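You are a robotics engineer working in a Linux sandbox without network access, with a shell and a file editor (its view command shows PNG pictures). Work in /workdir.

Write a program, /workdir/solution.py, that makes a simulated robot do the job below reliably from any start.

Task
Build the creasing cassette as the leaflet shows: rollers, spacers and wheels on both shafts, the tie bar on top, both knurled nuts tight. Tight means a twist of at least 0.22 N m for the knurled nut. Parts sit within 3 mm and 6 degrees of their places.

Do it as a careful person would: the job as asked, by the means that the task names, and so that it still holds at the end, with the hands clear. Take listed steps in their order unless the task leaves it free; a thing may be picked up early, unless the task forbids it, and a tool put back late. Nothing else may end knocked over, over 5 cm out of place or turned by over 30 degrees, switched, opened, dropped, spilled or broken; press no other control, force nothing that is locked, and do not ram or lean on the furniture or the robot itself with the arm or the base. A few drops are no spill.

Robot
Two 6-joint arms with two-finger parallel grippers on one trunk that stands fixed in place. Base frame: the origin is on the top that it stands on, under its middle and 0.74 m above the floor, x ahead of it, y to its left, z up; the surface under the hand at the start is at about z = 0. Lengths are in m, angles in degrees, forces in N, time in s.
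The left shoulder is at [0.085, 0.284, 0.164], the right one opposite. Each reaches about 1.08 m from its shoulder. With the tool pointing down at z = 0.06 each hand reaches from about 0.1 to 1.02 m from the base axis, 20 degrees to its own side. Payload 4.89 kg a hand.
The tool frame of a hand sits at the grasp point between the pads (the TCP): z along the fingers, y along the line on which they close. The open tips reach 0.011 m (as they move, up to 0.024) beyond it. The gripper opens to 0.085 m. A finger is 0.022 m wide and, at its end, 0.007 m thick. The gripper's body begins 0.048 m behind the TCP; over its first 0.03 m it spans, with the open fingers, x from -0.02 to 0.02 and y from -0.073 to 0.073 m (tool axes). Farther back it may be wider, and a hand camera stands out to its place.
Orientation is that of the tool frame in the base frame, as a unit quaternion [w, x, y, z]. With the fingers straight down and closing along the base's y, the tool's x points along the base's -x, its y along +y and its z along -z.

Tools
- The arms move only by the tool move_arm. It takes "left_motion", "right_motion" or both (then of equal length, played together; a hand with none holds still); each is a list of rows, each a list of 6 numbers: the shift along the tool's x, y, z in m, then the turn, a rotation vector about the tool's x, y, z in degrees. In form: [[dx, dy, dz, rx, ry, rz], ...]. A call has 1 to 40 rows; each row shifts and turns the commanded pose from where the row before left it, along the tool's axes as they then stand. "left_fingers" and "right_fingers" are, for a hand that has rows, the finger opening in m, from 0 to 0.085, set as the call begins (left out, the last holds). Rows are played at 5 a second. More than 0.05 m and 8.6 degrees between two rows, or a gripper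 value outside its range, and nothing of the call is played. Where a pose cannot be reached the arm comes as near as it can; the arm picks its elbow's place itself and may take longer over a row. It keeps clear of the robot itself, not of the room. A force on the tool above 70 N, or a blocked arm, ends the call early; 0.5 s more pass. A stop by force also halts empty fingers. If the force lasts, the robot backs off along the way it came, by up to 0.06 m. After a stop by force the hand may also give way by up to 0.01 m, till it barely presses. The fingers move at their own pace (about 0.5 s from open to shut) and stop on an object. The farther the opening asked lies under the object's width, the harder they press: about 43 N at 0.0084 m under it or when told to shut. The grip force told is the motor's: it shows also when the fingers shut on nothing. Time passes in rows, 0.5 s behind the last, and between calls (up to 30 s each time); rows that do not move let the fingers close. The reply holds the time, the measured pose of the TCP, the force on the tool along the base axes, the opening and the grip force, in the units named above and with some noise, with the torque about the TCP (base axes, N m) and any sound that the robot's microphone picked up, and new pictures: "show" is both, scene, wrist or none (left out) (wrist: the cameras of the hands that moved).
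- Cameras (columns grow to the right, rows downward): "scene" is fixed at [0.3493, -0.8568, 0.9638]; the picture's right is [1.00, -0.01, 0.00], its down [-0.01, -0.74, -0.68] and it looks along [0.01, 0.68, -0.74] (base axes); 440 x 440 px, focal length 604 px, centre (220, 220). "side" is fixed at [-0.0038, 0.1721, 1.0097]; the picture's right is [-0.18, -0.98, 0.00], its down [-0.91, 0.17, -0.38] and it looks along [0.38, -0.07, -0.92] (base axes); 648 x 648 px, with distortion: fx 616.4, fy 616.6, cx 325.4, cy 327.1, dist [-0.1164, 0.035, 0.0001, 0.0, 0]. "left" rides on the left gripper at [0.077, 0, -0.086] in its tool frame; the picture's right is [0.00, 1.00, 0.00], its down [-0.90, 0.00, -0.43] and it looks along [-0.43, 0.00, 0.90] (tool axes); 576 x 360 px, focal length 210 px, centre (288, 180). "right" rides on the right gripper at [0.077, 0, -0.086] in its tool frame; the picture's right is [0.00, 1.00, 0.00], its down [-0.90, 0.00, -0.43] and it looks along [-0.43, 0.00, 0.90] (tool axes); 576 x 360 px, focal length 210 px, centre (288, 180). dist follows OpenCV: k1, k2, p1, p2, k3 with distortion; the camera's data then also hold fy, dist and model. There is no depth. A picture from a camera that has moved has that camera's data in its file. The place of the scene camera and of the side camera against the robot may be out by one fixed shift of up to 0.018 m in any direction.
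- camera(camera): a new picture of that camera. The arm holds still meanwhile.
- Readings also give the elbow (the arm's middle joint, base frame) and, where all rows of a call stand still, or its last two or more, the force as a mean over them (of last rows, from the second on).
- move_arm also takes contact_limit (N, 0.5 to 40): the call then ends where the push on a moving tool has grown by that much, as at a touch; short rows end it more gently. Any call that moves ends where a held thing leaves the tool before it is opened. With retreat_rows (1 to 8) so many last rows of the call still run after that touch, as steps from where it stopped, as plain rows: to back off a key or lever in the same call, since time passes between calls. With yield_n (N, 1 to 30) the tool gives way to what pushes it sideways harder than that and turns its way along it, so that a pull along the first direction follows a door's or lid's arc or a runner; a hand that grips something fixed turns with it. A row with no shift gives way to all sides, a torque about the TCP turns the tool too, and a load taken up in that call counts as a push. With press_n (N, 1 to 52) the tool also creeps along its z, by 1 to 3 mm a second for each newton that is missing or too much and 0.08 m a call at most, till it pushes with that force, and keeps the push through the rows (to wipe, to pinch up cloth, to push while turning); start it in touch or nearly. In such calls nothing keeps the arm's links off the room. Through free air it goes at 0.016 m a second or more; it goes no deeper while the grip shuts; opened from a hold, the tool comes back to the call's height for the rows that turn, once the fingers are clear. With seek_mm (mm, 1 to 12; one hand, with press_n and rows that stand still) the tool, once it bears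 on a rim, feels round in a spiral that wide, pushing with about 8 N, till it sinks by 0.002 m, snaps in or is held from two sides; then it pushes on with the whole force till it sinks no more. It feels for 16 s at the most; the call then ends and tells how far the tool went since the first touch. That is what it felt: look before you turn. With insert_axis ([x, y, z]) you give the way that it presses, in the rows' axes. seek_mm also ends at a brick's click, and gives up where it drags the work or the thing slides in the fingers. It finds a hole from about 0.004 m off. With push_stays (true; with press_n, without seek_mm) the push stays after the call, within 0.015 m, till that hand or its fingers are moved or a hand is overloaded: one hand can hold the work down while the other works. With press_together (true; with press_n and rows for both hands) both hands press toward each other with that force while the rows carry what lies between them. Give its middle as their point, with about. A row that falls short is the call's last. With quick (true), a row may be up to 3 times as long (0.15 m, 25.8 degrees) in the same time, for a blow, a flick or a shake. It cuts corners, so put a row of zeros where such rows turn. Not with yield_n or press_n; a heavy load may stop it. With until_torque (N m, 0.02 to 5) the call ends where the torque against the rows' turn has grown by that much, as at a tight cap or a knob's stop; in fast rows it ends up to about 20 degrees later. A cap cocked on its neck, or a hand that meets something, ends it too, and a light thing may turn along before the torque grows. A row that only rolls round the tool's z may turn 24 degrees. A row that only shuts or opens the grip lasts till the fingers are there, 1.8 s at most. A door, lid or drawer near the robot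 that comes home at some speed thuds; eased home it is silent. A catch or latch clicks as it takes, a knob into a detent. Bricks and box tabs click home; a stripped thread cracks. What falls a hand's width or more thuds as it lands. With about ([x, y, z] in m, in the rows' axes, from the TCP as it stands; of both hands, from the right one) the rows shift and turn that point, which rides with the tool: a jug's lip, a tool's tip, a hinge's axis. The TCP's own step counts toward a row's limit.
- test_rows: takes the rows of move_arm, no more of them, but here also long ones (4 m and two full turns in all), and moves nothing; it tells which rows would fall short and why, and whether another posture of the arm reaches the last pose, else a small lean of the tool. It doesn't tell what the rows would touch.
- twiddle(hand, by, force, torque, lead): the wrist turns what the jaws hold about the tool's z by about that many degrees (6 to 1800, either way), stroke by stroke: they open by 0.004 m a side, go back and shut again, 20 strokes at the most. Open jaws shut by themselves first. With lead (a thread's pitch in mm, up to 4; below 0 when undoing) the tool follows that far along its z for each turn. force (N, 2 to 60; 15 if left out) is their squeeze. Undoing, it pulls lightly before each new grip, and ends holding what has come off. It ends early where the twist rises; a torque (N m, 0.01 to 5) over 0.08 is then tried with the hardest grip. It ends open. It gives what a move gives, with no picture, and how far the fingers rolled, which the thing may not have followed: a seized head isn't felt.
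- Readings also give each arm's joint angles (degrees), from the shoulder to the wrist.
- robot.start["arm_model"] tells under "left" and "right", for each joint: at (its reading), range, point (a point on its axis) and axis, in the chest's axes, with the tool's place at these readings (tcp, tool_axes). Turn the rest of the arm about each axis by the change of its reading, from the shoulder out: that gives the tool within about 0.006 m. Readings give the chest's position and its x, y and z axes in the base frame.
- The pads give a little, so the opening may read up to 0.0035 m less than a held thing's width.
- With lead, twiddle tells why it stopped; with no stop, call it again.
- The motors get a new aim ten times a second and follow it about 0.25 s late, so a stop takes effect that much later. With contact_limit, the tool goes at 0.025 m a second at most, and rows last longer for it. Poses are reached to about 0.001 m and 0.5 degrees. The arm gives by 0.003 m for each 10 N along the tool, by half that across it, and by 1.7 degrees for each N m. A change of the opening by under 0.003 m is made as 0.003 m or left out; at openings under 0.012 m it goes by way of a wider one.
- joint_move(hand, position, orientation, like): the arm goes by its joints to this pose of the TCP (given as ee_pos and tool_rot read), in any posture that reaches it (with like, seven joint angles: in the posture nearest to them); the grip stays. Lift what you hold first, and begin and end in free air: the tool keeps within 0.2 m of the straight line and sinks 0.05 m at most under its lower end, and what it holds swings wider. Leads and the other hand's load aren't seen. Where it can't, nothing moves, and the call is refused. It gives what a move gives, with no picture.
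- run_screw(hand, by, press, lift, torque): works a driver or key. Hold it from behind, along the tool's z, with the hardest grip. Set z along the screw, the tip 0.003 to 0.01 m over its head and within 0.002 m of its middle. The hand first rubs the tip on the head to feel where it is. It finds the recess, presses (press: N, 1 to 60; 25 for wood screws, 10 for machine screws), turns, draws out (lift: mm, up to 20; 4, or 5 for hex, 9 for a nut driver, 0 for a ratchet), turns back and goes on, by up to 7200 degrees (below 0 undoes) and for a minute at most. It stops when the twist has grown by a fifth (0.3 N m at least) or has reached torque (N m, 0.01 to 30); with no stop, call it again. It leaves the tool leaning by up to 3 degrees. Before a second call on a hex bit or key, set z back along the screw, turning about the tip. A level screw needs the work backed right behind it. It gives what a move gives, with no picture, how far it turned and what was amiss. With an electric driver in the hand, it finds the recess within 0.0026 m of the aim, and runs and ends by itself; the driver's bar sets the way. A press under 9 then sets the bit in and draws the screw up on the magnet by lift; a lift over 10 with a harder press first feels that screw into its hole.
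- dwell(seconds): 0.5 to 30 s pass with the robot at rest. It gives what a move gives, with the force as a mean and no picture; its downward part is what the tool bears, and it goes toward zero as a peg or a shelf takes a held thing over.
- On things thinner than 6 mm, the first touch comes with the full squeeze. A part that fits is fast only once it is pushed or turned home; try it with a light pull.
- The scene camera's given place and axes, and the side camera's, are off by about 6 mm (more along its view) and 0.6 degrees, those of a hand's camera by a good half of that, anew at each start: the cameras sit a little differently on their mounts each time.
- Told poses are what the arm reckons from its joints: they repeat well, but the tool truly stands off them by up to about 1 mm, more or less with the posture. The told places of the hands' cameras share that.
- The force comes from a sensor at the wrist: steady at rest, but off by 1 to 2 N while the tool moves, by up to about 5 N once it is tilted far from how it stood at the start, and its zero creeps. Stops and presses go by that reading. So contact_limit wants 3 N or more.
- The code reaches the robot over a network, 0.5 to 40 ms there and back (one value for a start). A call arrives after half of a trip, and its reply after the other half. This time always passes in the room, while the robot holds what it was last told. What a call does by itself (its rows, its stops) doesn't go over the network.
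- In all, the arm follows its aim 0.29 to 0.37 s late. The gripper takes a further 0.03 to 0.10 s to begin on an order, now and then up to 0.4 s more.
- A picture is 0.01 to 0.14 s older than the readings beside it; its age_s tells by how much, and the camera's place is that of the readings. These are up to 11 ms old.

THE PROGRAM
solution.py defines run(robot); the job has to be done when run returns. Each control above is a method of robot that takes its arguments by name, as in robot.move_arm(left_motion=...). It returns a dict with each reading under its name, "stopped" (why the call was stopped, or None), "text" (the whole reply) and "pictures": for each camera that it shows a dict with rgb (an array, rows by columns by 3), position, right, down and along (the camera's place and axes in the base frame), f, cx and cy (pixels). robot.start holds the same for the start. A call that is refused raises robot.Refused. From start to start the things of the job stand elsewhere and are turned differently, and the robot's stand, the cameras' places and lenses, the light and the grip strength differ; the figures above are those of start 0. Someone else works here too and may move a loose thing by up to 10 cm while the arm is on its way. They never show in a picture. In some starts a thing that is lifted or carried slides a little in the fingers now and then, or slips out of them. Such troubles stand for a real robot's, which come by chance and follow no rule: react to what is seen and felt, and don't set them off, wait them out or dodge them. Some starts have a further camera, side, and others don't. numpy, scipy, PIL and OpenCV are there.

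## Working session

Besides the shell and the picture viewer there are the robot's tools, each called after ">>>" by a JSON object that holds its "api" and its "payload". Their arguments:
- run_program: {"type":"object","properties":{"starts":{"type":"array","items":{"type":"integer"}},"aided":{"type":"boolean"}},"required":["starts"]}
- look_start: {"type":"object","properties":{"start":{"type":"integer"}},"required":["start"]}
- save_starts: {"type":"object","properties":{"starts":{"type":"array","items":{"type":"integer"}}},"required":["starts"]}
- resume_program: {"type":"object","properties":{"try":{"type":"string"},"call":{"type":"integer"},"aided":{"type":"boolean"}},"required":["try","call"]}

Start 0 reads:
clock: 0.0
left_ee_pos: [0.4815, 0.3625, 0.3918]
left_tool_rot: [0.001, 0.0, 1.0, 0.0]
left_wrist_force: [0.0, 0.0, 0.0]
left_wrist_torque: [0.0, 0.0, 0.0]
left_finger_gap: 0.0853
left_grip_force: 0.1
left_joint angles: [-10.7, -11.6, 0.0, 93.7, 82.2, 90.0, -10.6]
left_elbow: [-0.0218, 0.397, 0.58]
right_ee_pos: [0.4627, -0.106, 0.3963]
right_tool_rot: [0.0, 0.001, 1.0, 0.0]
right_wrist_force: [0.0, 0.0, 0.0]
right_wrist_torque: [0.0, 0.0, 0.0]
right_finger_gap: 0.0853
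right_grip_force: 0.1
right_joint angles: [22.8, 0.6, 0.0, 82.2, 82.7, 90.0, 22.8]
right_elbow: [0.061, -0.4119, 0.589]
chest position: [-0.0001, -0.0002, 0.1639]
chest axes: [[1.0, -0.0004, 0.0], [0.0004, 1.0, 0.0], [0.0, 0.0, 1.0]]
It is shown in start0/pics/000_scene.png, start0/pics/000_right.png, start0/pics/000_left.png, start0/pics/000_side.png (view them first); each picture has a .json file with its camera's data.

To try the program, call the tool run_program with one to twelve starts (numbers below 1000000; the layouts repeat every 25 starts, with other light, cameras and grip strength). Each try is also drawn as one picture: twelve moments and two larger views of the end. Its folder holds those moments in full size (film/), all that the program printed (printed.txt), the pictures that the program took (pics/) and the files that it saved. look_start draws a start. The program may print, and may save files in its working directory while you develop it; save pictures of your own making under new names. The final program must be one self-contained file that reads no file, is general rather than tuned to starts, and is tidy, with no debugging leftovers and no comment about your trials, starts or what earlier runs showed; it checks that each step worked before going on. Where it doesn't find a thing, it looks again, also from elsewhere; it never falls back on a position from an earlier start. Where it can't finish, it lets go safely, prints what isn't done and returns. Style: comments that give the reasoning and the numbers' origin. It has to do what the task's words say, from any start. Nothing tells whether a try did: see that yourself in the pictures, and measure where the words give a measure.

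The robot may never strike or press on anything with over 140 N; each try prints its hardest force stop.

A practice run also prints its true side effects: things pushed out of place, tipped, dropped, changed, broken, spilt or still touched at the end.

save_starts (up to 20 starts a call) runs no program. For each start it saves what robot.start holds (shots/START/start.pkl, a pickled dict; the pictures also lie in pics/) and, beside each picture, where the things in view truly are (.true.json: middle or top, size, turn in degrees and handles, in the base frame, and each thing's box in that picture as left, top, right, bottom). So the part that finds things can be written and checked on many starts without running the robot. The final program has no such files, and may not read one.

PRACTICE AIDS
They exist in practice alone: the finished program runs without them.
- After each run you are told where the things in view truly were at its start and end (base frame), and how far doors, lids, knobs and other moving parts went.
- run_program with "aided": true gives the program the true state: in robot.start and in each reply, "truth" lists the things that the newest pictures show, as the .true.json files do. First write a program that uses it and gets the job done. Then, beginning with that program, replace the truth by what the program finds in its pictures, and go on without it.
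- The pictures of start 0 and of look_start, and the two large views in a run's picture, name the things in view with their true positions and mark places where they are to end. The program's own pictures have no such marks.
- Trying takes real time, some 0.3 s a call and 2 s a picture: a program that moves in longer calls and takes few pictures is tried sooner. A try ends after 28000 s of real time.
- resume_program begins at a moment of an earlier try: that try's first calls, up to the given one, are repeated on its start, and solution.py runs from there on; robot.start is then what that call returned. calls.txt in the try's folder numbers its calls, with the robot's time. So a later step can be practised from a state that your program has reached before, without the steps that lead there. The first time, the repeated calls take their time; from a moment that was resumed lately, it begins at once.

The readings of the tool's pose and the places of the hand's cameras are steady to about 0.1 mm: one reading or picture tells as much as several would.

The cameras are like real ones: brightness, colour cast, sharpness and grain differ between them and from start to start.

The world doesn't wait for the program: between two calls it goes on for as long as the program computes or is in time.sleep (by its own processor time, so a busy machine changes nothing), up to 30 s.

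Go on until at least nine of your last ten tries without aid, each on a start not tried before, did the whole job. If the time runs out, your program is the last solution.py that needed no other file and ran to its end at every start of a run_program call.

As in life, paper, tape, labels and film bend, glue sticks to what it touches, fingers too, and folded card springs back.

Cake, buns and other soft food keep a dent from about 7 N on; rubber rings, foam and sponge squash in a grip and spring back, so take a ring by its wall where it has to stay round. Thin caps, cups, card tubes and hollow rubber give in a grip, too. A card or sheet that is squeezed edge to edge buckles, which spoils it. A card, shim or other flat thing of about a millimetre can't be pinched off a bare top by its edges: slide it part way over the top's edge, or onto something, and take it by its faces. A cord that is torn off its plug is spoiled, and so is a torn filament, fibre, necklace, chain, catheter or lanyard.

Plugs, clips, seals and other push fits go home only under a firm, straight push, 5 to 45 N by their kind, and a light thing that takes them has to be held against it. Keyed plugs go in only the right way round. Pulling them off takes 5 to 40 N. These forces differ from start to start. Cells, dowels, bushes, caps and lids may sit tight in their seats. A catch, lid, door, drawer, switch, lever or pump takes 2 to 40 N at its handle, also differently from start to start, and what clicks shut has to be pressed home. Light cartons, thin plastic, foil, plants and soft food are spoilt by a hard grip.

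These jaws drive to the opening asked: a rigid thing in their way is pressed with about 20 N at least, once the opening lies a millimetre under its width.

```bash
cd /workdir; ls -laR . | head -60; for f in start0/pics/*.json; do echo $f; cat $f; echo; done; nproc; free -g; python3 -V
```

```text
.:
total 16
drwxr-xr-x  4 agent agent 4096 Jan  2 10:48 .
drwxr-xr-x 22 root  root  4096 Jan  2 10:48 ..
drwxr-xr-x  2 agent agent 4096 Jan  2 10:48 pics
drwxr-xr-x  3 agent agent 4096 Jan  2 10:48 start0

./pics:
total 8
drwxr-xr-x 2 agent agent 4096 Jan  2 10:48 .
drwxr-xr-x 4 agent agent 4096 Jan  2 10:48 ..

./start0:
total 12
drwxr-xr-x 3 agent agent 4096 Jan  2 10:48 .
drwxr-xr-x 4 agent agent 4096 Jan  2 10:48 ..
drwxr-xr-x 2 agent agent 4096 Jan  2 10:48 pics

./start0/pics:
total 1532
drwxr-xr-x 2 agent agent   4096 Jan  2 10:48 .
drwxr-xr-x 3 agent agent   4096 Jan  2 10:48 ..
-rw-r--r-- 1 agent agent    196 Jan  1  1970 000_left.json
-rw-r--r-- 1 agent agent 328965 Jan  1  1970 000_left.png
-rw-r--r-- 1 agent agent    196 Jan  1  1970 000_right.json
-rw-r--r-- 1 agent agent 297956 Jan  1  1970 000_right.png
-rw-r--r-- 1 agent agent    197 Jan  1  1970 000_scene.json
-rw-r--r-- 1 agent agent 326198 Jan  1  1970 000_scene.png
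-rw-r--r-- 1 agent agent    274 Jan  1  1970 000_side.json
-rw-r--r-- 1 agent agent 583496 Jan  1  1970 000_side.png
start0/pics/000_left.json
{"position": [0.4049, 0.3643, 0.4788], "right": [-0.0004, 1.0, -0.001], "down": [0.9025, 0.0008, 0.4307], "along": [0.4307, -0.0007, -0.9025], "f": 210.2, "cx": 288.0, "cy": 180.0, "age_s": 0.031}
start0/pics/000_right.json
{"position": [0.3863, -0.1048, 0.4824], "right": [0.0019, 1.0, -0.0002], "down": [0.903, -0.0016, 0.4296], "along": [0.4295, -0.0009, -0.903], "f": 210.2, "cx": 288.0, "cy": 180.0, "age_s": 0.032}
start0/pics/000_scene.json
{"position": [0.3493, -0.8568, 0.9638], "right": [0.9999, -0.0148, 0.0], "down": [-0.0109, -0.7352, -0.6778], "along": [0.01, 0.6777, -0.7352], "f": 604.4, "cx": 220.0, "cy": 220.0, "age_s": 0.097}
start0/pics/000_side.json
{"position": [-0.0038, 0.1721, 1.0097], "right": [-0.1828, -0.9832, 0.0], "down": [-0.9079, 0.1688, -0.3837], "along": [0.3773, -0.0701, -0.9234], "f": 616.4, "cx": 325.4, "cy": 327.1, "fy": 616.6, "dist": [-0.1164, 0.035, 0.0001, 0.0, 0], "model": "radial", "age_s": 0.074}
2
               total        used        free      shared  buff/cache   available
Mem:               3           0           3           0           0           3
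Swap:              0           0           0
Python 3.13.15
```

View /workdir/start0/pics/000_scene.png

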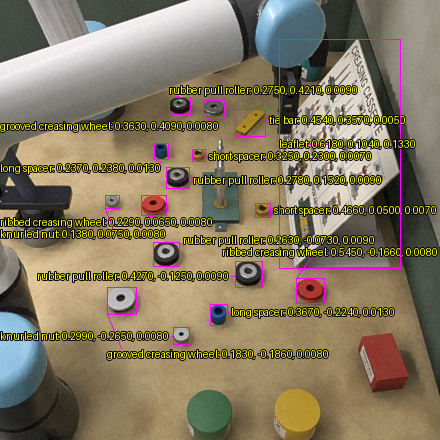

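View /workdir/start0/pics/000_right.png

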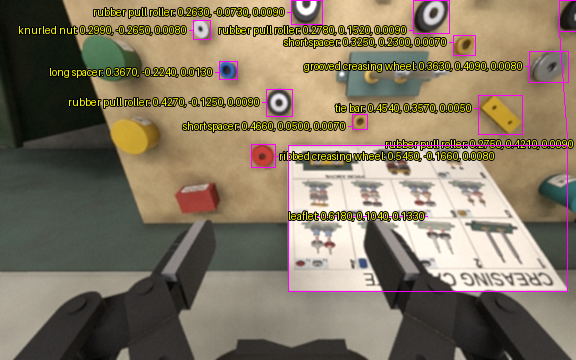

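View /workdir/start0/pics/000_left.png

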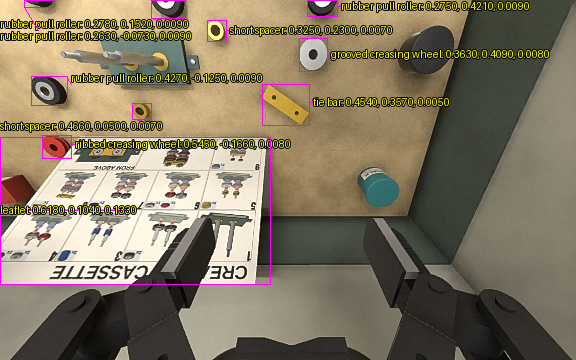

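View /workdir/start0/pics/000_side.png

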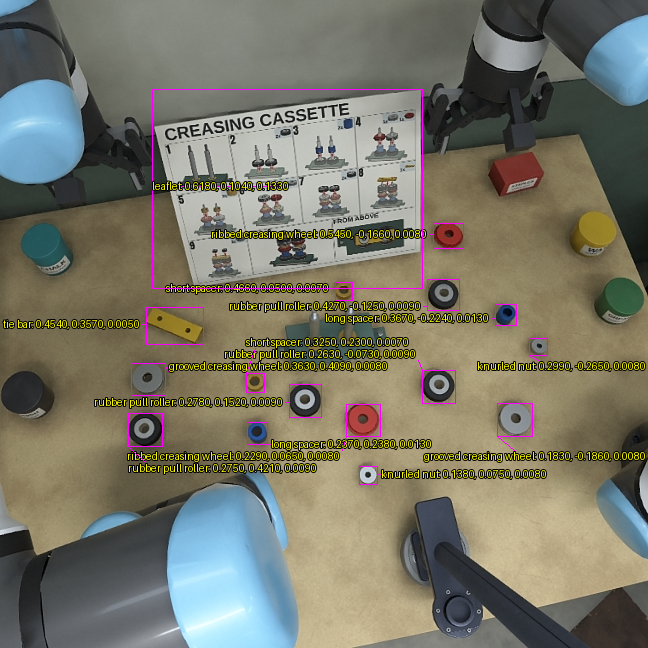

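>>> {"api": "save_starts", "payload": {"starts": [0,1,2,3,4,5,6,7,8,9,10,11,12]}}

```text
shots/0: start.pkl, pics/000_scene.true.json, pics/000_right.true.json, pics/000_left.true.json, pics/000_side.true.json
shots/1: start.pkl, pics/000_scene.true.json, pics/000_right.true.json, pics/000_left.true.json, pics/000_side.true.json
shots/2: start.pkl, pics/000_scene.true.json, pics/000_right.true.json, pics/000_left.true.json, pics/000_side.true.json
shots/3: start.pkl, pics/000_scene.true.json, pics/000_right.true.json, pics/000_left.true.json, pics/000_side.true.json
shots/4: start.pkl, pics/000_scene.true.json, pics/000_right.true.json, pics/000_left.true.json, pics/000_side.true.json
shots/5: start.pkl, pics/000_scene.true.json, pics/000_right.true.json, pics/000_left.true.json, pics/000_side.true.json
shots/6: start.pkl, pics/000_scene.true.json, pics/000_right.true.json, pics/000_left.true.json, pics/000_side.true.json
shots/7: start.pkl, pics/000_scene.true.json, pics/000_right.true.json, pics/000_left.true.json, pics/000_side.true.json
shots/8: start.pkl, pics/000_scene.true.json, pics/000_right.true.json, pics/000_left.true.json, pics/000_side.true.json
shots/9: start.pkl, pics/000_scene.true.json, pics/000_right.true.json, pics/000_left.true.json, pics/000_side.true.json
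shots/10: start.pkl, pics/000_scene.true.json, pics/000_right.true.json, pics/000_left.true.json, pics/000_side.true.json
shots/11: start.pkl, pics/000_scene.true.json, pics/000_right.true.json, pics/000_left.true.json, pics/000_side.true.json
shots/12: start.pkl, pics/000_scene.true.json, pics/000_right.true.json, pics/000_left.true.json, pics/000_side.true.json
```

```bash
cd /workdir; ls -R shots/0; cat shots/0/pics/000_side.true.json; python3 -c "
import pickle
d=pickle.load(open('shots/0/start.pkl','rb'))
for k,v in d.items():
    if k=='pictures':
        for c,p in v.items(): print(c,{a:(b if a!='rgb' else b.shape) for a,b in p.items()})
    else: print(k,v)
"
```

```text
shots/0:
pics
start.pkl

shots/0/pics:
000_left.json
000_left.png
000_left.true.json
000_right.json
000_right.png
000_right.true.json
000_scene.json
000_scene.png
000_scene.true.json
000_side.json
000_side.png
000_side.true.json
{"time_s": 0.0, "things": [{"name": "rubber pull roller", "centre": [0.427, -0.125, 0.009], "size": [0.053, 0.053, 0.018], "yaw": -93.0, "tilt": 0, "foot_top_z": [0.0, 0.018], "box": [427, 279, 459, 310]}, {"name": "long spacer", "centre": [0.237, 0.238, 0.013], "size": [0.03, 0.03, 0.026], "yaw": -78.0, "tilt": 0, "foot_top_z": [0.0, 0.026], "box": [247, 422, 267, 444]}, {"name": "ribbed creasing wheel", "centre": [0.545, -0.166, 0.008], "size": [0.056, 0.056, 0.016], "yaw": -48.0, "tilt": 0, "foot_top_z": [0.0, 0.016], "box": [433, 223, 463, 248]}, {"name": "short spacer", "centre": [0.466, 0.05, 0.007], "size": [0.03, 0.03, 0.014], "yaw": 143.0, "tilt": 0, "foot_top_z": [0.0, 0.014], "box": [335, 282, 352, 300]}, {"name": "grooved creasing wheel", "centre": [0.363, 0.409, 0.008], "size": [0.053, 0.053, 0.016], "yaw": -9.0, "tilt": 0, "foot_top_z": [0.0, 0.016], "box":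 [131, 363, 165, 395]}, {"name": "rubber pull roller", "centre": [0.278, 0.152, 0.009], "size": [0.053, 0.053, 0.018], "yaw": -30.0, "tilt": 0, "foot_top_z": [0.0, 0.018], "box": [289, 384, 321, 417]}, {"name": "rubber pull roller", "centre": [0.263, -0.073, 0.009], "size": [0.053, 0.053, 0.018], "yaw": -46.0, "tilt": 0, "foot_top_z": [0.0, 0.018], "box": [422, 370, 455, 403]}, {"name": "long spacer", "centre": [0.367, -0.224, 0.013], "size": [0.03, 0.03, 0.026], "yaw": -97.0, "tilt": 0, "foot_top_z": [0.0, 0.026], "box": [495, 304, 516, 325]}, {"name": "grooved creasing wheel", "centre": [0.183, -0.186, 0.008], "size": [0.053, 0.053, 0.016], "yaw": 104.0, "tilt": 0, "foot_top_z": [0.0, 0.016], "box": [497, 403, 532, 436]}, {"name": "short spacer", "centre": [0.325, 0.23, 0.007], "size": [0.03, 0.03, 0.014], "yaw": 179.0, "tilt": 0, "foot_top_z": [0.0, 0.014], "box": [246, 373, 264, 392]}, {"name": "ribbed creasing wheel", "centre": [0.229, 0.065, 0.008], "size": [0.056, 0.056, 0.016], "yaw": 178.0, "tilt": 0, "foot_top_z": [0.0, 0.016], "box": [346, 404, 380, 436]}, {"name": "rubber pull roller", "centre": [0.275, 0.421, 0.009], "size": [0.053, 0.053, 0.018], "yaw": -24.0, "tilt": 0, "foot_top_z": [0.0, 0.018], "box": [128, 413, 162, 446]}, {"name": "tie bar", "centre": [0.454, 0.357, 0.005], "size": [0.1, 0.03, 0.01], "yaw": -124.0, "tilt": 0, "foot_top_z": [0.0, 0.01], "box": [146, 307, 203, 344]}, {"name": "knurled nut", "centre": [0.138, 0.075, 0.008], "size": [0.029, 0.029, 0.015], "yaw": -158.0, "tilt": 0, "foot_top_z": [0.0, 0.015], "box": [359, 466, 377, 484]}, {"name": "knurled nut", "centre": [0.299, -0.265, 0.008], "size": [0.029, 0.029, 0.015], "yaw": -113.0, "tilt": 0, "foot_top_z": [0.0, 0.015], "box": [529, 338, 547, 355]}, {"name": "leaflet", "centre": [0.618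, 0.104, 0.133], "size": [0.42, 0.193, 0.265], "yaw": -90.0, "tilt": 0, "foot_top_z": [0.0, 0.265], "box": [152, 89, 422, 288]}]}stopped None
text clock: 0.0
left_ee_pos: [0.4815, 0.3625, 0.3918]
left_tool_rot: [0.001, 0.0, 1.0, 0.0]
left_wrist_force: [0.0, 0.0, 0.0]
left_wrist_torque: [0.0, 0.0, 0.0]
left_finger_gap: 0.0853
left_grip_force: 0.1
left_joint angles: [-10.7, -11.6, 0.0, 93.7, 82.2, 90.0, -10.6]
left_elbow: [-0.0218, 0.397, 0.58]
right_ee_pos: [0.4627, -0.106, 0.3963]
right_tool_rot: [0.0, 0.001, 1.0, 0.0]
right_wrist_force: [0.0, 0.0, 0.0]
right_wrist_torque: [0.0, 0.0, 0.0]
right_finger_gap: 0.0853
right_grip_force: 0.1
right_joint angles: [22.8, 0.6, 0.0, 82.2, 82.7, 90.0, 22.8]
right_elbow: [0.061, -0.4119, 0.589]
chest position: [-0.0001, -0.0002, 0.1639]
chest axes: [[1.0, -0.0004, 0.0], [0.0004, 1.0, 0.0], [0.0, 0.0, 1.0]]
clock 0.0
left_ee_pos [0.4815, 0.3625, 0.3918]
left_tool_rot [0.001, 0.0, 1.0, 0.0]
left_wrist_force [0.0, 0.0, 0.0]
left_wrist_torque [0.0, 0.0, 0.0]
left_finger_gap 0.0853
left_grip_force 0.1
left_joint angles [-10.7, -11.6, 0.0, 93.7, 82.2, 90.0, -10.6]
left_elbow [-0.0218, 0.397, 0.58]
right_ee_pos [0.4627, -0.106, 0.3963]
right_tool_rot [0.0, 0.001, 1.0, 0.0]
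right_wrist_force [0.0, 0.0, 0.0]
right_wrist_torque [0.0, 0.0, 0.0]
right_finger_gap 0.0853
right_grip_force 0.1
right_joint angles [22.8, 0.6, 0.0, 82.2, 82.7, 90.0, 22.8]
right_elbow [0.061, -0.4119, 0.589]
chest position [-0.0001, -0.0002, 0.1639]
chest axes [[1.0, -0.0004, 0.0], [0.0004, 1.0, 0.0], [0.0, 0.0, 1.0]]
scene {'position': array([ 0.3493, -0.8568,  0.9638]), 'right': array([ 0.9999, -0.0148,  0.    ]), 'down': array([-0.0109, -0.7352, -0.6778]), 'along': array([ 0.01  ,  0.6777, -0.7352]), 'f': 604.4, 'cx': 220.0, 'cy': 220.0, 'age_s': 0.097, 'rgb': (440, 440, 3)}
right {'position': array([ 0.3863, -0.1048,  0.4824]), 'right': array([ 1.9e-03,  1.0e+00, -2.0e-04]), 'down': array([ 0.903 , -0.0016,  0.4296]), 'along': array([ 4.295e-01, -9.000e-04, -9.030e-01]), 'f': 210.2, 'cx': 288.0, 'cy': 180.0, 'age_s': 0.032, 'rgb': (360, 576, 3)}
left {'position': array([0.4049, 0.3643, 0.4788]), 'right': array([-4.e-04,  1.e+00, -1.e-03]), 'down': array([9.025e-01, 8.000e-04, 4.307e-01]), 'along': array([ 4.307e-01, -7.000e-04, -9.025e-01]), 'f': 210.2, 'cx': 288.0, 'cy': 180.0, 'age_s': 0.031, 'rgb': (360, 576, 3)}
side {'position': array([-0.0038,  0.1721,  1.0097]), 'right': array([-0.1828, -0.9832,  0.    ]), 'down': array([-0.9079,  0.1688, -0.3837]), 'along': array([ 0.3773, -0.0701, -0.9234]), 'f': 616.4, 'cx': 325.4, 'cy': 327.1, 'fy': 616.6, 'dist': array([-1.164e-01,  3.500e-02,  1.000e-04,  0.000e+00,  0.000e+00]), 'model': 'radial', 'age_s': 0.074, 'rgb': (648, 648, 3)}
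arm_model {'left': {'at': [-10.67, -11.58, 0.0, 93.75, 82.21, 89.95, -10.59], 'range': [[-170.0, 170.0], [-95.0, 112.0], [0.0, 0.0], [2.0, 164.0], [-66.0, 273.0], [-170.0, 170.0], [-175.0, 175.0]], 'point': [[0.06, 0.42, 0.0], [0.0855, 0.2844, 0.0], [0.0855, 0.2844, 0.0], [-0.0225, 0.3973, 0.4164], [0.3591, 0.4692, 0.4698], [0.3826, 0.3444, 0.4698], [0.481, 0.3629, 0.3699]], 'axis': [[0.0, 0.0, -1.0], [-0.1851, 0.9827, 0.0], [0.0, 0.0, 0.0], [-0.1851, 0.9827, 0.0], [0.1851, -0.9827, 0.0], [0.9827, 0.1851, 0.0008], [-0.0009, 0.0007, 1.0]], 'slides': [False, False, False, False, False, False, False], 'tcp': [0.4811, 0.3628, 0.2278], 'tool_axes': [[-1.0, -0.0013, -0.0009], [-0.0013, 1.0, -0.0007], [0.0009, -0.0007, -1.0]]}, 'right': {'at': [22.75, 0.57, 0.0, 82.18, 82.73, 89.99, 22.8], 'range': [[-170.0, 170.0], [-95.0, 112.0], [0.0, 0.0], [2.0, 164.0], [-66.0, 273.0], [-170.0, 170.0], [-175.0, 175.0]], 'point': [[0.06, -0.42, 0.0], [0.0066, -0.2927, 0.0], [0.0066, -0.2927, 0.0], [0.0612, -0.4119, 0.425], [0.4198, -0.2615, 0.4745], [0.3706, -0.1444, 0.4745], [0.4628, -0.1057, 0.3745]], 'axis': [[0.0, 0.0, 1.0], [-0.3868, 0.9222, 0.0], [0.0, 0.0, 0.0], [-0.3868, 0.9222, 0.0], [0.3868, -0.9222, 0.0], [-0.9222, -0.3868, 0.0002], [-0.0003, 0.0, -1.0]], 'slides': [False, False, False, False, False, False, False], 'tcp': [0.4628, -0.1057, 0.2325], 'tool_axes': [[-1.0, 0.0008, 0.0003], [0.0008, 1.0, 0.0], [-0.0003, 0.0, -1.0]]}}
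```

>>> {"api": "save_starts", "payload": {"starts": [13,14,15,16,17,18,19,20,21,22,23,24]}}

```text
shots/13: start.pkl, pics/000_scene.true.json, pics/000_right.true.json, pics/000_left.true.json, pics/000_side.true.json
shots/14: start.pkl, pics/000_scene.true.json, pics/000_right.true.json, pics/000_left.true.json, pics/000_side.true.json
shots/15: start.pkl, pics/000_scene.true.json, pics/000_right.true.json, pics/000_left.true.json, pics/000_side.true.json
shots/16: start.pkl, pics/000_scene.true.json, pics/000_right.true.json, pics/000_left.true.json, pics/000_side.true.json
shots/17: start.pkl, pics/000_scene.true.json, pics/000_right.true.json, pics/000_left.true.json, pics/000_side.true.json
shots/18: start.pkl, pics/000_scene.true.json, pics/000_right.true.json, pics/000_left.true.json, pics/000_side.true.json
shots/19: start.pkl, pics/000_scene.true.json, pics/000_right.true.json, pics/000_left.true.json, pics/000_side.true.json
shots/20: start.pkl, pics/000_scene.true.json, pics/000_right.true.json, pics/000_left.true.json, pics/000_side.true.json
shots/21: start.pkl, pics/000_scene.true.json, pics/000_right.true.json, pics/000_left.true.json, pics/000_side.true.json
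shots/22: start.pkl, pics/000_scene.true.json, pics/000_right.true.json, pics/000_left.true.json, pics/000_side.true.json
shots/23: start.pkl, pics/000_scene.true.json, pics/000_right.true.json, pics/000_left.true.json, pics/000_side.true.json
shots/24: start.pkl, pics/000_scene.true.json, pics/000_right.true.json, pics/000_left.true.json, pics/000_side.true.json
```

```bash
cd /workdir; mkdir -p w; python3 -c "
import pickle, json, numpy as np, cv2, glob
ims=[]
for s in range(25):
    d=pickle.load(open(f'shots/{s}/start.pkl','rb'))
    print(s, list(d['pictures']), d['left_ee_pos'], d['right_ee_pos'], d['chest position'], np.round(d['pictures']['scene']['position'],2), np.round(d['pictures']['side']['position'],2) if 'side' in d['pictures'] else None)
    ims.append(d['pictures']['side']['rgb'])
for k in range(0,25,6):
    sub=ims[k:k+6]
    while len(sub)<6: sub.append(np.zeros_like(ims[0]))
    sub=[cv2.resize(i,(648,648)) for i in sub]
    cv2.imwrite(f'w/side_{k}.png', np.vstack([np.hstack(sub[:3]),np.hstack(sub[3:])])[...,::-1])
"
```

```text
0 ['scene', 'right', 'left', 'side'] [0.4815, 0.3625, 0.3918] [0.4627, -0.106, 0.3963] [-0.0001, -0.0002, 0.1639] [ 0.35 -0.86  0.96] [-0.    0.17  1.01]
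1 ['scene', 'right', 'left', 'side'] [0.4855, 0.2822, 0.3594] [0.5317, -0.177, 0.3587] [-0.0001, -0.0, 0.1639] [ 0.33 -0.99  0.9 ] [-0.01  0.04  1.14]
2 ['scene', 'right', 'left', 'side'] [0.5172, 0.2181, 0.392] [0.5898, -0.243, 0.3529] [-0.0001, 0.0001, 0.164] [ 0.15 -1.01  1.46] [-0.07  0.13  1.39]
3 ['scene', 'right', 'left', 'side'] [0.4964, 0.2614, 0.3897] [0.4656, -0.092, 0.4099] [0.0001, 0.0001, 0.164] [ 0.58 -1.05  0.84] [-0.02  0.26  1.12]
4 ['scene', 'right', 'left', 'side'] [0.5076, 0.2396, 0.3333] [0.5417, -0.1451, 0.3065] [-0.0001, 0.0001, 0.1639] [-0.11  0.    1.08] [0.57 0.05 1.06]
5 ['scene', 'right', 'left', 'side'] [0.4508, 0.423, 0.3276] [0.5608, -0.0207, 0.3342] [0.0002, -0.0002, 0.164] [ 0.38 -0.91  0.99] [-0.07  0.35  1.36]
6 ['scene', 'right', 'left', 'side'] [0.478, 0.3885, 0.3276] [0.5481, -0.1207, 0.3116] [-0.0001, -0.0001, 0.1641] [ 0.33 -0.95  1.51] [0.04 0.11 1.1 ]
7 ['scene', 'right', 'left', 'side'] [0.6114, 0.2858, 0.3074] [0.5648, -0.2935, 0.3326] [-0.0001, 0.0001, 0.164] [ 0.19 -1.06  1.39] [ 0.02 -0.13  1.04]
8 ['scene', 'right', 'left', 'side'] [0.463, 0.3723, 0.3966] [0.5483, -0.1193, 0.3198] [-0.0001, -0.0001, 0.164] [ 0.52 -0.72  0.79] [ 0.02 -0.08  1.16]
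9 ['scene', 'right', 'left', 'side'] [0.5074, 0.2401, 0.364] [0.5217, -0.207, 0.403] [-0.0001, 0.0, 0.1641] [ 0.21 -1.03  1.49] [-0.04 -0.1   1.13]
10 ['scene', 'right', 'left', 'side'] [0.5454, 0.4951, 0.4145] [0.4718, -0.0516, 0.409] [0.0, 0.0002, 0.1639] [ 0.5  -0.79  1.08] [-0.   -0.    1.13]
11 ['scene', 'right', 'left', 'side'] [0.5852, 0.5291, 0.3745] [0.472, -0.0549, 0.3948] [-0.0001, -0.0002, 0.1642] [ 0.17 -0.79  0.7 ] [-0.02  0.06  1.17]
12 ['scene', 'right', 'left', 'side'] [0.4768, 0.3817, 0.3889] [0.4748, -0.0084, 0.3994] [-0.0, 0.0, 0.164] [ 0.46 -0.64  0.72] [ 0.09 -0.14  1.08]
13 ['scene', 'right', 'left', 'side'] [0.4871, 0.2784, 0.3663] [0.5554, -0.0826, 0.3093] [-0.0002, 0.0001, 0.164] [ 0.31 -0.68  0.79] [-0.   -0.01  1.08]
14 ['scene', 'right', 'left', 'side'] [0.5134, 0.3272, 0.3826] [0.5561, -0.076, 0.3425] [0.0, 0.0001, 0.1642] [ 0.41 -0.67  0.71] [ 0.03 -0.02  1.11]
15 ['scene', 'right', 'left', 'side'] [0.5009, 0.5744, 0.3667] [0.3883, 0.0168, 0.3538] [-0.0001, -0.0, 0.164] [ 0.6 -0.5  0.8] [-0.04  0.06  1.15]
16 ['scene', 'right', 'left', 'side'] [0.4916, 0.2711, 0.4084] [0.5427, -0.1408, 0.3178] [0.0, 0.0001, 0.1639] [ 0.12 -0.77  0.67] [-0.53 -1.19  1.04]
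17 ['scene', 'right', 'left', 'side'] [0.5221, 0.4609, 0.3065] [0.4641, -0.0985, 0.3807] [-0.0001, -0.0001, 0.1641] [ 0.02 -0.64  0.67] [0.1  0.03 1.09]
18 ['scene', 'right', 'left', 'side'] [0.5995, 0.4224, 0.3606] [0.5448, -0.1343, 0.3424] [0.0001, 0.0, 0.164] [0.29 0.19 1.16] [ 0.   -0.78  0.46]
19 ['scene', 'right', 'left', 'side'] [0.5139, 0.2246, 0.4119] [0.4505, -0.149, 0.4117] [0.0, 0.0, 0.1639] [ 0.2  -0.69  0.64] [0.09 0.14 1.06]
20 ['scene', 'right', 'left', 'side'] [0.6332, 0.4575, 0.3132] [0.5602, -0.0182, 0.3227] [-0.0001, 0.0001, 0.1639] [ 0.44 -0.58  0.78] [ 0.02 -0.03  1.07]
21 ['scene', 'right', 'left', 'side'] [0.5281, 0.4113, 0.3571] [0.4615, -0.1103, 0.3985] [0.0001, 0.0001, 0.1641] [ 0.62 -1.18  1.25] [ 0.01 -0.12  1.08]
22 ['scene', 'right', 'left', 'side'] [0.5021, 0.3764, 0.3509] [0.5505, -0.106, 0.3074] [0.0, 0.0, 0.164] [ 0.15 -0.96  1.49] [-0.05 -0.08  1.41]
23 ['scene', 'right', 'left', 'side'] [0.5245, 0.1997, 0.305] [0.608, -0.3185, 0.3536] [0.0002, -0.0001, 0.1641] [ 0.35 -1.    0.97] [-0.03  0.01  1.16]
24 ['scene', 'right', 'left', 'side'] [0.5063, 0.345, 0.3911] [0.4681, -0.0797, 0.3385] [0.0002, -0.0001, 0.1638] [-0.14 -0.91  1.51] [-0.09 -0.08  1.41]
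```

View /workdir/w/side_0.png

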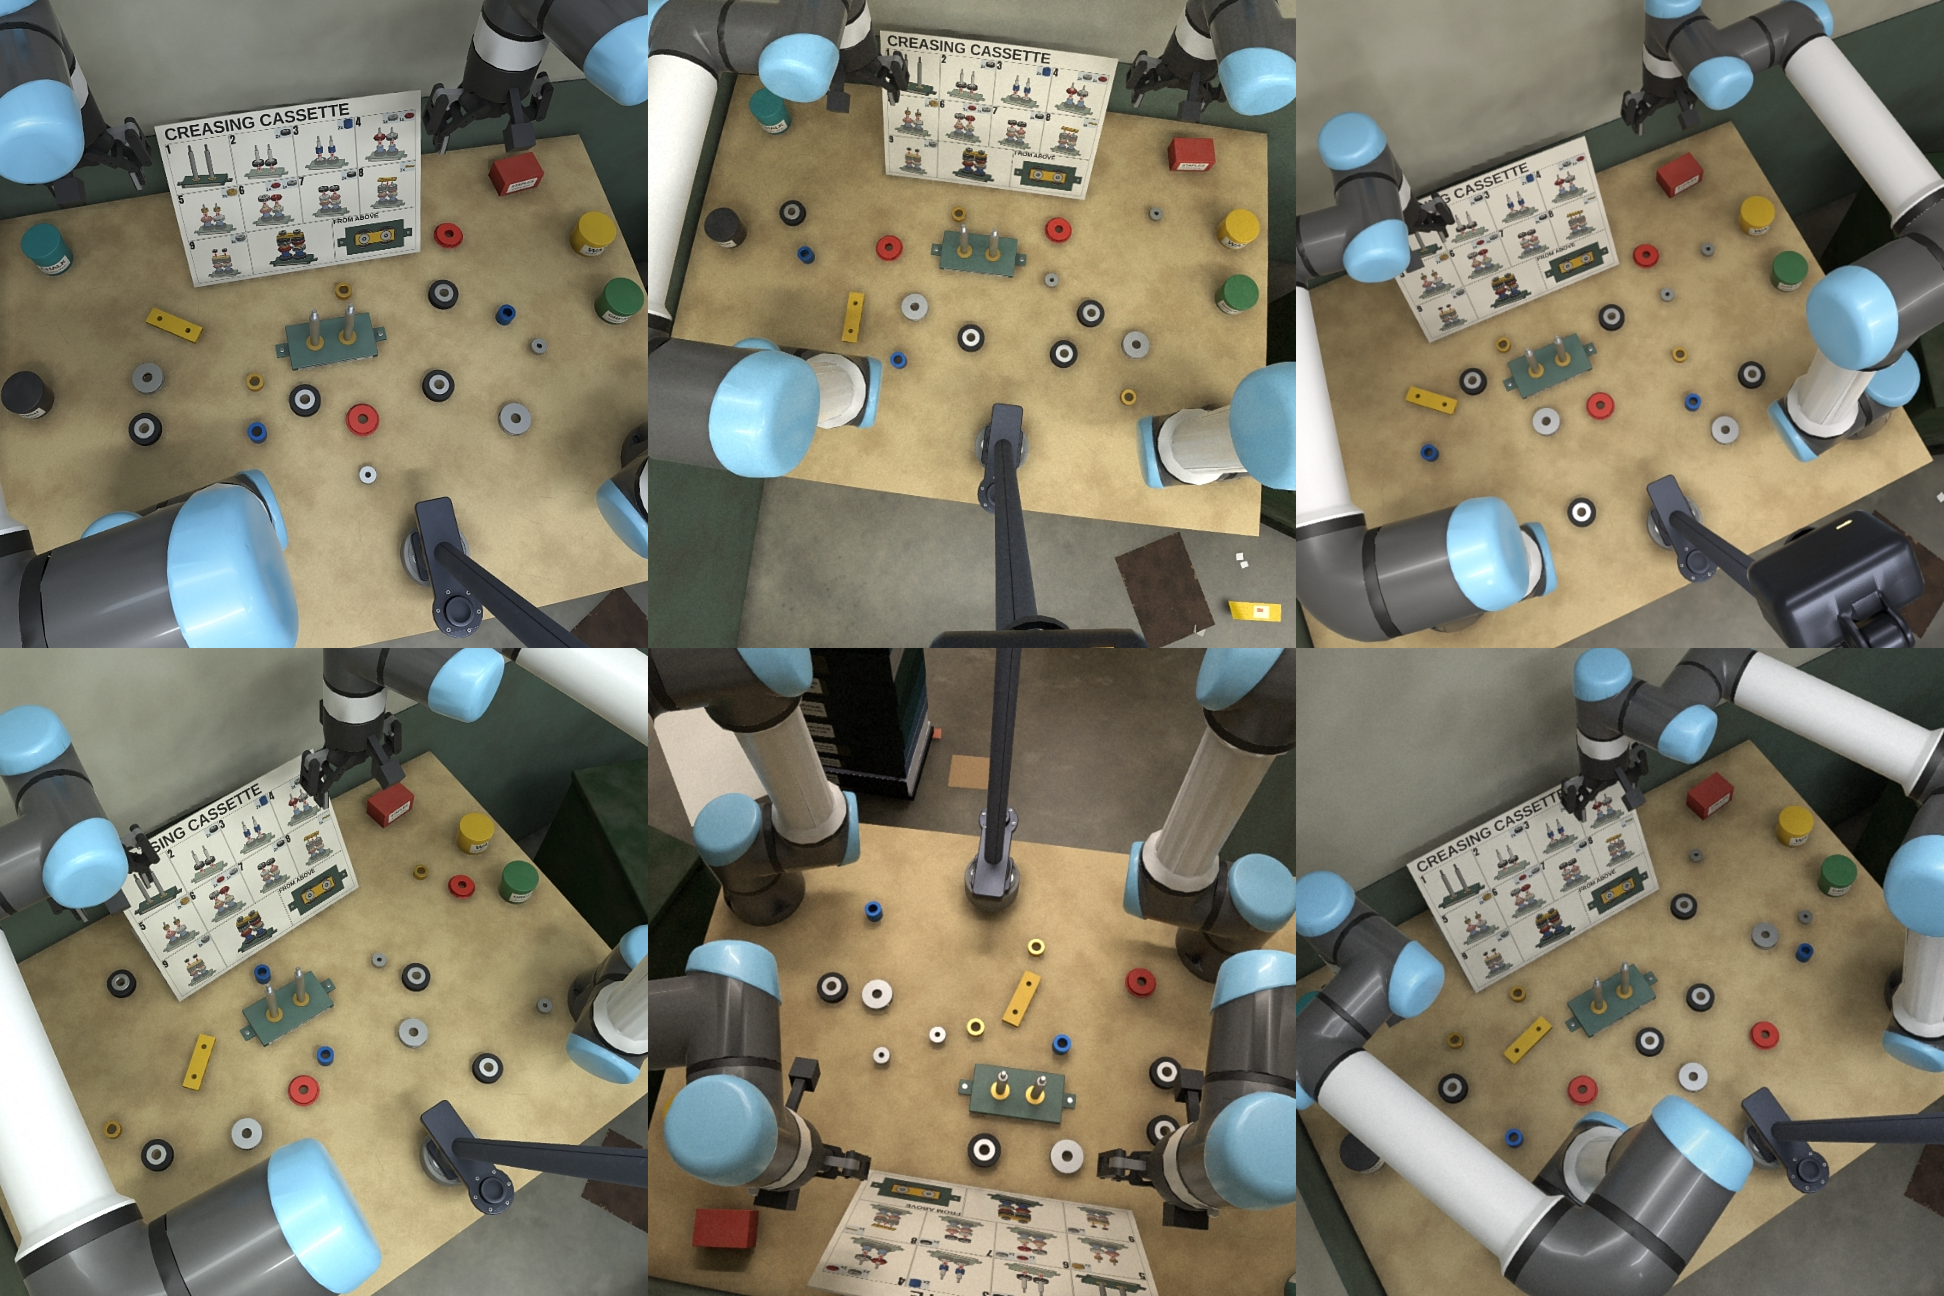

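```bash
cd /workdir; python3 -c "
import pickle, json, numpy as np, cv2, glob
for s in range(25):
    things={}
    for c in ['side','scene','left','right']:
        t=json.load(open(f'shots/{s}/pics/000_{c}.true.json'))['things']
        for x in t: things[(x['name'],tuple(x['centre']))]=x
    names=sorted(set(k[0] for k in things))
    L=[x for k,x in things.items() if k[0]=='leaflet'][0]
    P=np.array([x['centre'] for k,x in things.items() if k[0]!='leaflet'])
    print(s,len(things),L['centre'],L['size'],L['yaw'],P.min(0),P.max(0), set(x['tilt'] for x in things.values()))
    if s==0: print(names)
    allk=set()
sz={}
for s in range(25):
    for c in ['side','scene','left','right']:
        for x in json.load(open(f'shots/{s}/pics/000_{c}.true.json'))['things']:
            sz.setdefault(x['name'],set()).add(tuple(x['size']))
print(sz)
"
```

```text
0 16 [0.618, 0.104, 0.133] [0.42, 0.193, 0.265] -90.0 [ 0.138 -0.265  0.005] [0.545 0.421 0.013] {0}
['grooved creasing wheel', 'knurled nut', 'leaflet', 'long spacer', 'ribbed creasing wheel', 'rubber pull roller', 'short spacer', 'tie bar']
1 16 [0.621, 0.095, 0.133] [0.42, 0.193, 0.265] -91.0 [ 0.124 -0.264  0.005] [0.509 0.485 0.013] {0}Traceback (most recent call last):
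  File "<string>", line 9, in <module>
    L=[x for k,x in things.items() if k[0]=='leaflet'][0]
      ~~~~~~~~~~~~~~~~~~~~~~~~~~~~~~~~~~~~~~~~~~~~~~~~^^^
IndexError: list index out of range
```

>>> {"api": "look_start", "payload": {"start": 4}}

```text
clock: 0.0
left_ee_pos: [0.5076, 0.2396, 0.3333]
left_tool_rot: [0.001, 0.001, 1.0, 0.0]
left_wrist_force: [0.0, 0.0, 0.0]
left_wrist_torque: [0.0, 0.0, 0.0]
left_finger_gap: 0.0851
left_grip_force: 0.1
left_joint angles: [5.8, -3.9, 0.0, 95.7, 91.9, 90.0, 5.8]
left_elbow: [0.0309, 0.416, 0.588]
right_ee_pos: [0.5417, -0.1451, 0.3065]
right_tool_rot: [0.001, 0.0, 1.0, 0.001]
right_wrist_force: [0.0, 0.0, 0.0]
right_wrist_torque: [0.0, 0.0, 0.0]
right_finger_gap: 0.0851
right_grip_force: 0.1
right_joint angles: [15.7, 6.4, 0.0, 89.1, 95.7, 90.0, 15.7]
right_elbow: [0.104, -0.4001, 0.5861]
chest position: [-0.0001, 0.0001, 0.1639]
chest axes: [[1.0, -0.0004, 0.0], [0.0004, 1.0, 0.0], [0.0, 0.0, 1.0]]
pictures: runs/003_start4/pics/000_scene.png, runs/003_start4/pics/000_right.png, runs/003_start4/pics/000_left.png, runs/003_start4/pics/000_side.png
```

```bash
cd /workdir; cat > w/common.py <<'E'
import pickle, json, numpy as np, cv2, glob, os
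def truth(s):
    things={}
    for c in ['side','scene','left','right']:
        f=f'/workdir/shots/{s}/pics/000_{c}.true.json'
        if not os.path.exists(f): continue
        for x in json.load(open(f))['things']: things[(x['name'],tuple(x['centre']))]=x
    return list(things.values())
def start(s): return pickle.load(open(f'/workdir/shots/{s}/start.pkl','rb'))
def proj(c,P):
    d=np.asarray(P,float)-np.asarray(c['position'])
    z=d@np.asarray(c['along']); x=d@np.asarray(c['right'])/z; y=d@np.asarray(c['down'])/z
    if 'dist' in c:
        k1,k2,p1,p2,k3=c['dist']; r2=x*x+y*y; g=1+k1*r2+k2*r2*r2+k3*r2**3
        x,y=x*g+2*p1*x*y+p2*(r2+2*x*x), y*g+p1*(r2+2*y*y)+2*p2*x*y
    return np.stack([c['cx']+c['f']*x, c['cy']+c.get('fy',c['f'])*y],-1)
E
cd w; python3 -c "
from common import *
sz={}
for s in range(25):
    T=truth(s)
    L=[x for x in T if x['name']=='leaflet']
    P=np.array([x['centre'] for x in T if x['name']!='leaflet'])
    D=np.linalg.norm(P[:,None,:2]-P[None,:,:2],axis=2)+np.eye(len(P))
    print(s,len(T),[(l['centre'],l['yaw']) for l in L],P.min(0),P.max(0), set(x['tilt'] for x in T), D.min().round(3))
    for x in T: sz.setdefault(x['name'],set()).add(tuple(x['size']))
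print(sz)
d=start(0)
for s in range(25):
    d=start(s)
    print(s,[(c,round(p['f']),p['rgb'].shape[:2],p['cx'],p['cy'],'dist' in p) for c,p in d['pictures'].items()])
"
```

```text
0 16 [([0.618, 0.104, 0.133], -90.0)] [ 0.138 -0.265  0.005] [0.545 0.421 0.013] {0} 0.079
1 16 [([0.621, 0.095, 0.133], -91.0)] [ 0.124 -0.264  0.005] [0.509 0.485 0.013] {0} 0.099
2 16 [] [ 0.088 -0.33   0.005] [0.65  0.367 0.023] {0} 0.081
3 16 [([0.605, 0.05, 0.133], -86.0)] [ 0.085 -0.34   0.005] [0.586 0.463 0.013] {0} 0.072
4 16 [([0.628, 0.078, 0.133], -91.0)] [ 0.083 -0.289  0.005] [0.534 0.333 0.013] {0} 0.065
5 16 [([0.624, 0.09, 0.133], -90.0)] [ 0.162 -0.328  0.005] [0.55  0.424 0.013] {0} 0.08
6 16 [([0.624, 0.09, 0.133], -90.0)] [ 0.1   -0.282  0.005] [0.573 0.44  0.013] {0} 0.08
7 16 [([0.624, 0.09, 0.133], -90.0)] [ 0.164 -0.286  0.005] [0.501 0.486 0.013] {0} 0.068
8 16 [([0.608, 0.119, 0.133], -86.0)] [ 0.077 -0.341  0.005] [0.611 0.406 0.013] {0} 0.079
9 16 [([0.623, 0.091, 0.133], -91.0)] [ 0.084 -0.255  0.005] [0.481 0.504 0.013] {0} 0.074
10 16 [([0.628, 0.139, 0.133], -90.0)] [ 0.145 -0.244  0.005] [0.63  0.57  0.038] {0} 0.086
11 16 [] [ 0.018 -0.349  0.005] [0.63  0.57  0.038] {0} 0.08
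12 16 [([0.625, 0.113, 0.133], -89.0)] [ 0.154 -0.326  0.005] [0.476 0.444 0.013] {0} 0.07
13 16 [([0.627, 0.069, 0.133], -90.0)] [ 0.153 -0.282  0.005] [0.574 0.351 0.013] {0} 0.082
14 16 [([0.632, 0.068, 0.133], -90.0)] [ 0.045 -0.252  0.005] [0.574 0.464 0.013] {0} 0.096
15 16 [([0.618, 0.038, 0.133], -91.0)] [ 0.096 -0.223  0.005] [0.463 0.512 0.013] {0} 0.094
16 16 [([0.629, 0.091, 0.133], -90.0)] [ 0.123 -0.38   0.005] [0.483 0.412 0.013] {0} 0.069
17 16 [] [ 0.087 -0.269  0.005] [0.63  0.57  0.038] {0} 0.071
18 16 [([0.624, 0.09, 0.133], -90.0)] [ 0.124 -0.316  0.005] [0.562 0.502 0.013] {0} 0.087
19 16 [([0.626, 0.142, 0.133], -91.0)] [ 0.126 -0.258  0.005] [0.554 0.376 0.013] {0} 0.06
20 16 [([0.624, 0.09, 0.133], -90.0)] [ 0.049 -0.233  0.005] [0.63  0.57  0.038] {0} 0.056
21 16 [] [ 0.177 -0.282  0.005] [0.63  0.57  0.038] {0} 0.09
22 16 [([0.623, 0.108, 0.133], -89.0)] [ 0.145 -0.26   0.005] [0.599 0.472 0.013] {0} 0.062
23 16 [([0.625, 0.084, 0.133], -92.0)] [ 0.166 -0.319  0.005] [0.474 0.547 0.013] {0} 0.069
24 16 [([0.624, 0.09, 0.133], -90.0)] [ 0.209 -0.329  0.005] [0.472 0.424 0.013] {0} 0.053
{'rubber pull roller': {(0.053, 0.053, 0.018)}, 'long spacer': {(0.03, 0.03, 0.026)}, 'ribbed creasing wheel': {(0.056, 0.056, 0.016)}, 'short spacer': {(0.03, 0.03, 0.014)}, 'grooved creasing wheel': {(0.053, 0.053, 0.016)}, 'tie bar': {(0.1, 0.03, 0.01)}, 'knurled nut': {(0.029, 0.029, 0.015)}, 'leaflet': {(0.42, 0.193, 0.265)}, 'staple carton': {(0.085, 0.055, 0.045)}, 'chalk tub': {(0.072, 0.072, 0.075)}}
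0 [('scene', 604, (440, 440), 220.0, 220.0, False), ('right', 210, (360, 576), 288.0, 180.0, False), ('left', 210, (360, 576), 288.0, 180.0, False), ('side', 616, (648, 648), 325.4, 327.1, True)]
1 [('scene', 583, (440, 440), 220.0, 220.0, False), ('right', 210, (360, 576), 288.0, 180.0, False), ('left', 210, (360, 576), 288.0, 180.0, False), ('side', 585, (648, 648), 325.4, 327.1, True)]
2 [('scene', 604, (440, 440), 220.0, 220.0, False), ('right', 210, (360, 576), 288.0, 180.0, False), ('left', 210, (360, 576), 288.0, 180.0, False), ('side', 728, (648, 648), 325.4, 327.1, True)]
3 [('scene', 604, (440, 440), 220.0, 220.0, False), ('right', 210, (360, 576), 288.0, 180.0, False), ('left', 210, (360, 576), 288.0, 180.0, False), ('side', 642, (648, 648), 325.4, 327.1, True)]
4 [('scene', 571, (440, 440), 220.0, 220.0, False), ('right', 210, (360, 576), 288.0, 180.0, False), ('left', 210, (360, 576), 288.0, 180.0, False), ('side', 637, (648, 648), 325.4, 327.1, True)]
5 [('scene', 604, (440, 440), 220.0, 220.0, False), ('right', 210, (360, 576), 288.0, 180.0, False), ('left', 210, (360, 576), 288.0, 180.0, False), ('side', 762, (648, 648), 325.4, 327.1, True)]
6 [('scene', 604, (440, 440), 220.0, 220.0, False), ('right', 210, (360, 576), 288.0, 180.0, False), ('left', 210, (360, 576), 288.0, 180.0, False), ('side', 621, (648, 648), 325.4, 327.1, True)]
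7 [('scene', 604, (440, 440), 220.0, 220.0, False), ('right', 210, (360, 576), 288.0, 180.0, False), ('left', 210, (360, 576), 288.0, 180.0, False), ('side', 548, (648, 648), 325.4, 327.1, True)]
8 [('scene', 395, (440, 440), 220.0, 220.0, False), ('right', 210, (360, 576), 288.0, 180.0, False), ('left', 210, (360, 576), 288.0, 180.0, False), ('side', 562, (648, 648), 325.4, 327.1, True)]
9 [('scene', 604, (440, 440), 220.0, 220.0, False), ('right', 210, (360, 576), 288.0, 180.0, False), ('left', 210, (360, 576), 288.0, 180.0, False), ('side', 548, (648, 648), 325.4, 327.1, True)]
10 [('scene', 604, (440, 440), 220.0, 220.0, False), ('right', 210, (360, 576), 288.0, 180.0, False), ('left', 210, (360, 576), 288.0, 180.0, False), ('side', 530, (648, 648), 325.4, 327.1, True)]
11 [('scene', 478, (440, 440), 220.0, 220.0, False), ('right', 210, (360, 576), 288.0, 180.0, False), ('left', 210, (360, 576), 288.0, 180.0, False), ('side', 578, (648, 648), 325.4, 327.1, True)]
12 [('scene', 451, (440, 440), 220.0, 220.0, False), ('right', 210, (360, 576), 288.0, 180.0, False), ('left', 210, (360, 576), 288.0, 180.0, False), ('side', 559, (648, 648), 325.4, 327.1, True)]
13 [('scene', 512, (440, 440), 220.0, 220.0, False), ('right', 210, (360, 576), 288.0, 180.0, False), ('left', 210, (360, 576), 288.0, 180.0, False), ('side', 706, (648, 648), 325.4, 327.1, True)]
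14 [('scene', 347, (440, 440), 220.0, 220.0, False), ('right', 210, (360, 576), 288.0, 180.0, False), ('left', 210, (360, 576), 288.0, 180.0, False), ('side', 475, (648, 648), 325.4, 327.1, True)]
15 [('scene', 404, (440, 440), 220.0, 220.0, False), ('right', 210, (360, 576), 288.0, 180.0, False), ('left', 210, (360, 576), 288.0, 180.0, False), ('side', 652, (648, 648), 325.4, 327.1, True)]
16 [('scene', 537, (440, 440), 220.0, 220.0, False), ('right', 210, (360, 576), 288.0, 180.0, False), ('left', 210, (360, 576), 288.0, 180.0, False), ('side', 762, (648, 648), 325.4, 327.1, True)]
17 [('scene', 548, (440, 440), 220.0, 220.0, False), ('right', 210, (360, 576), 288.0, 180.0, False), ('left', 210, (360, 576), 288.0, 180.0, False), ('side', 612, (648, 648), 325.4, 327.1, True)]
18 [('scene', 437, (440, 440), 220.0, 220.0, False), ('right', 210, (360, 576), 288.0, 180.0, False), ('left', 210, (360, 576), 288.0, 180.0, False), ('side', 567, (648, 648), 325.4, 327.1, True)]
19 [('scene', 466, (440, 440), 220.0, 220.0, False), ('right', 210, (360, 576), 288.0, 180.0, False), ('left', 210, (360, 576), 288.0, 180.0, False), ('side', 595, (648, 648), 325.4, 327.1, True)]
20 [('scene', 595, (440, 440), 220.0, 220.0, False), ('right', 210, (360, 576), 288.0, 180.0, False), ('left', 210, (360, 576), 288.0, 180.0, False), ('side', 547, (648, 648), 325.4, 327.1, True)]
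21 [('scene', 604, (440, 440), 220.0, 220.0, False), ('right', 210, (360, 576), 288.0, 180.0, False), ('left', 210, (360, 576), 288.0, 180.0, False), ('side', 590, (648, 648), 325.4, 327.1, True)]
22 [('scene', 604, (440, 440), 220.0, 220.0, False), ('right', 210, (360, 576), 288.0, 180.0, False), ('left', 210, (360, 576), 288.0, 180.0, False), ('side', 726, (648, 648), 325.4, 327.1, True)]
23 [('scene', 549, (440, 440), 220.0, 220.0, False), ('right', 210, (360, 576), 288.0, 180.0, False), ('left', 210, (360, 576), 288.0, 180.0, False), ('side', 588, (648, 648), 325.4, 327.1, True)]
24 [('scene', 604, (440, 440), 220.0, 220.0, False), ('right', 210, (360, 576), 288.0, 180.0, False), ('left', 210, (360, 576), 288.0, 180.0, False), ('side', 720, (648, 648), 325.4, 327.1, True)]
```

View /workdir/runs/003_start4/pics/000_scene.png

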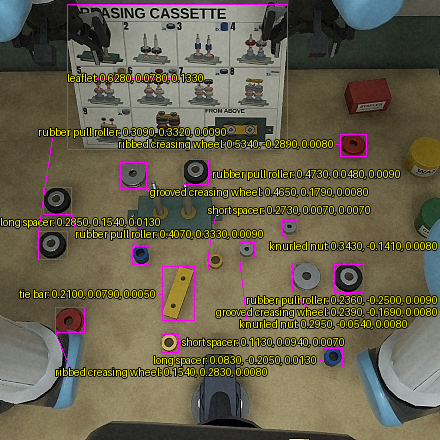

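```bash
cd /workdir/w; cat > leaf.py <<'E'
from common import *
ims=[]
for s in range(25):
    T=truth(s); d=start(s)
    L=[x for x in T if x['name']=='leaflet']
    c,yaw=(np.array(L[0]['centre']),L[0]['yaw']) if L else (np.array([0.624,0.09,0.133]),-90)
    a=np.radians(yaw); u=np.array([np.cos(a),np.sin(a),0]); n=np.array([-np.sin(a),np.cos(a),0])
    v=-(n*0.18+np.array([0,0,0.26])); v/=np.linalg.norm(v)
    U,V=np.meshgrid(np.linspace(-.23,.23,620),np.linspace(-.18,.18,485))
    P=c+U[...,None]*u+V[...,None]*v
    cam=d['pictures']['side']
    if s in (4,16,18): cam=d['pictures']['scene']
    m=proj(cam,P).astype(np.float32)
    im=cv2.remap(cam['rgb'],m[...,0],m[...,1],cv2.INTER_CUBIC)
    cv2.putText(im,str(s),(5,25),0,1,(255,0,0),2)
    ims.append(im)
ims+= [np.zeros_like(ims[0])]*2
for k in range(3):
    sub=ims[9*k:9*k+9]
    cv2.imwrite(f'leaf{k}.png',np.vstack([np.hstack(sub[i:i+3]) for i in (0,3,6)])[...,::-1])
E
python3 leaf.py
```

```text
(no output)
```

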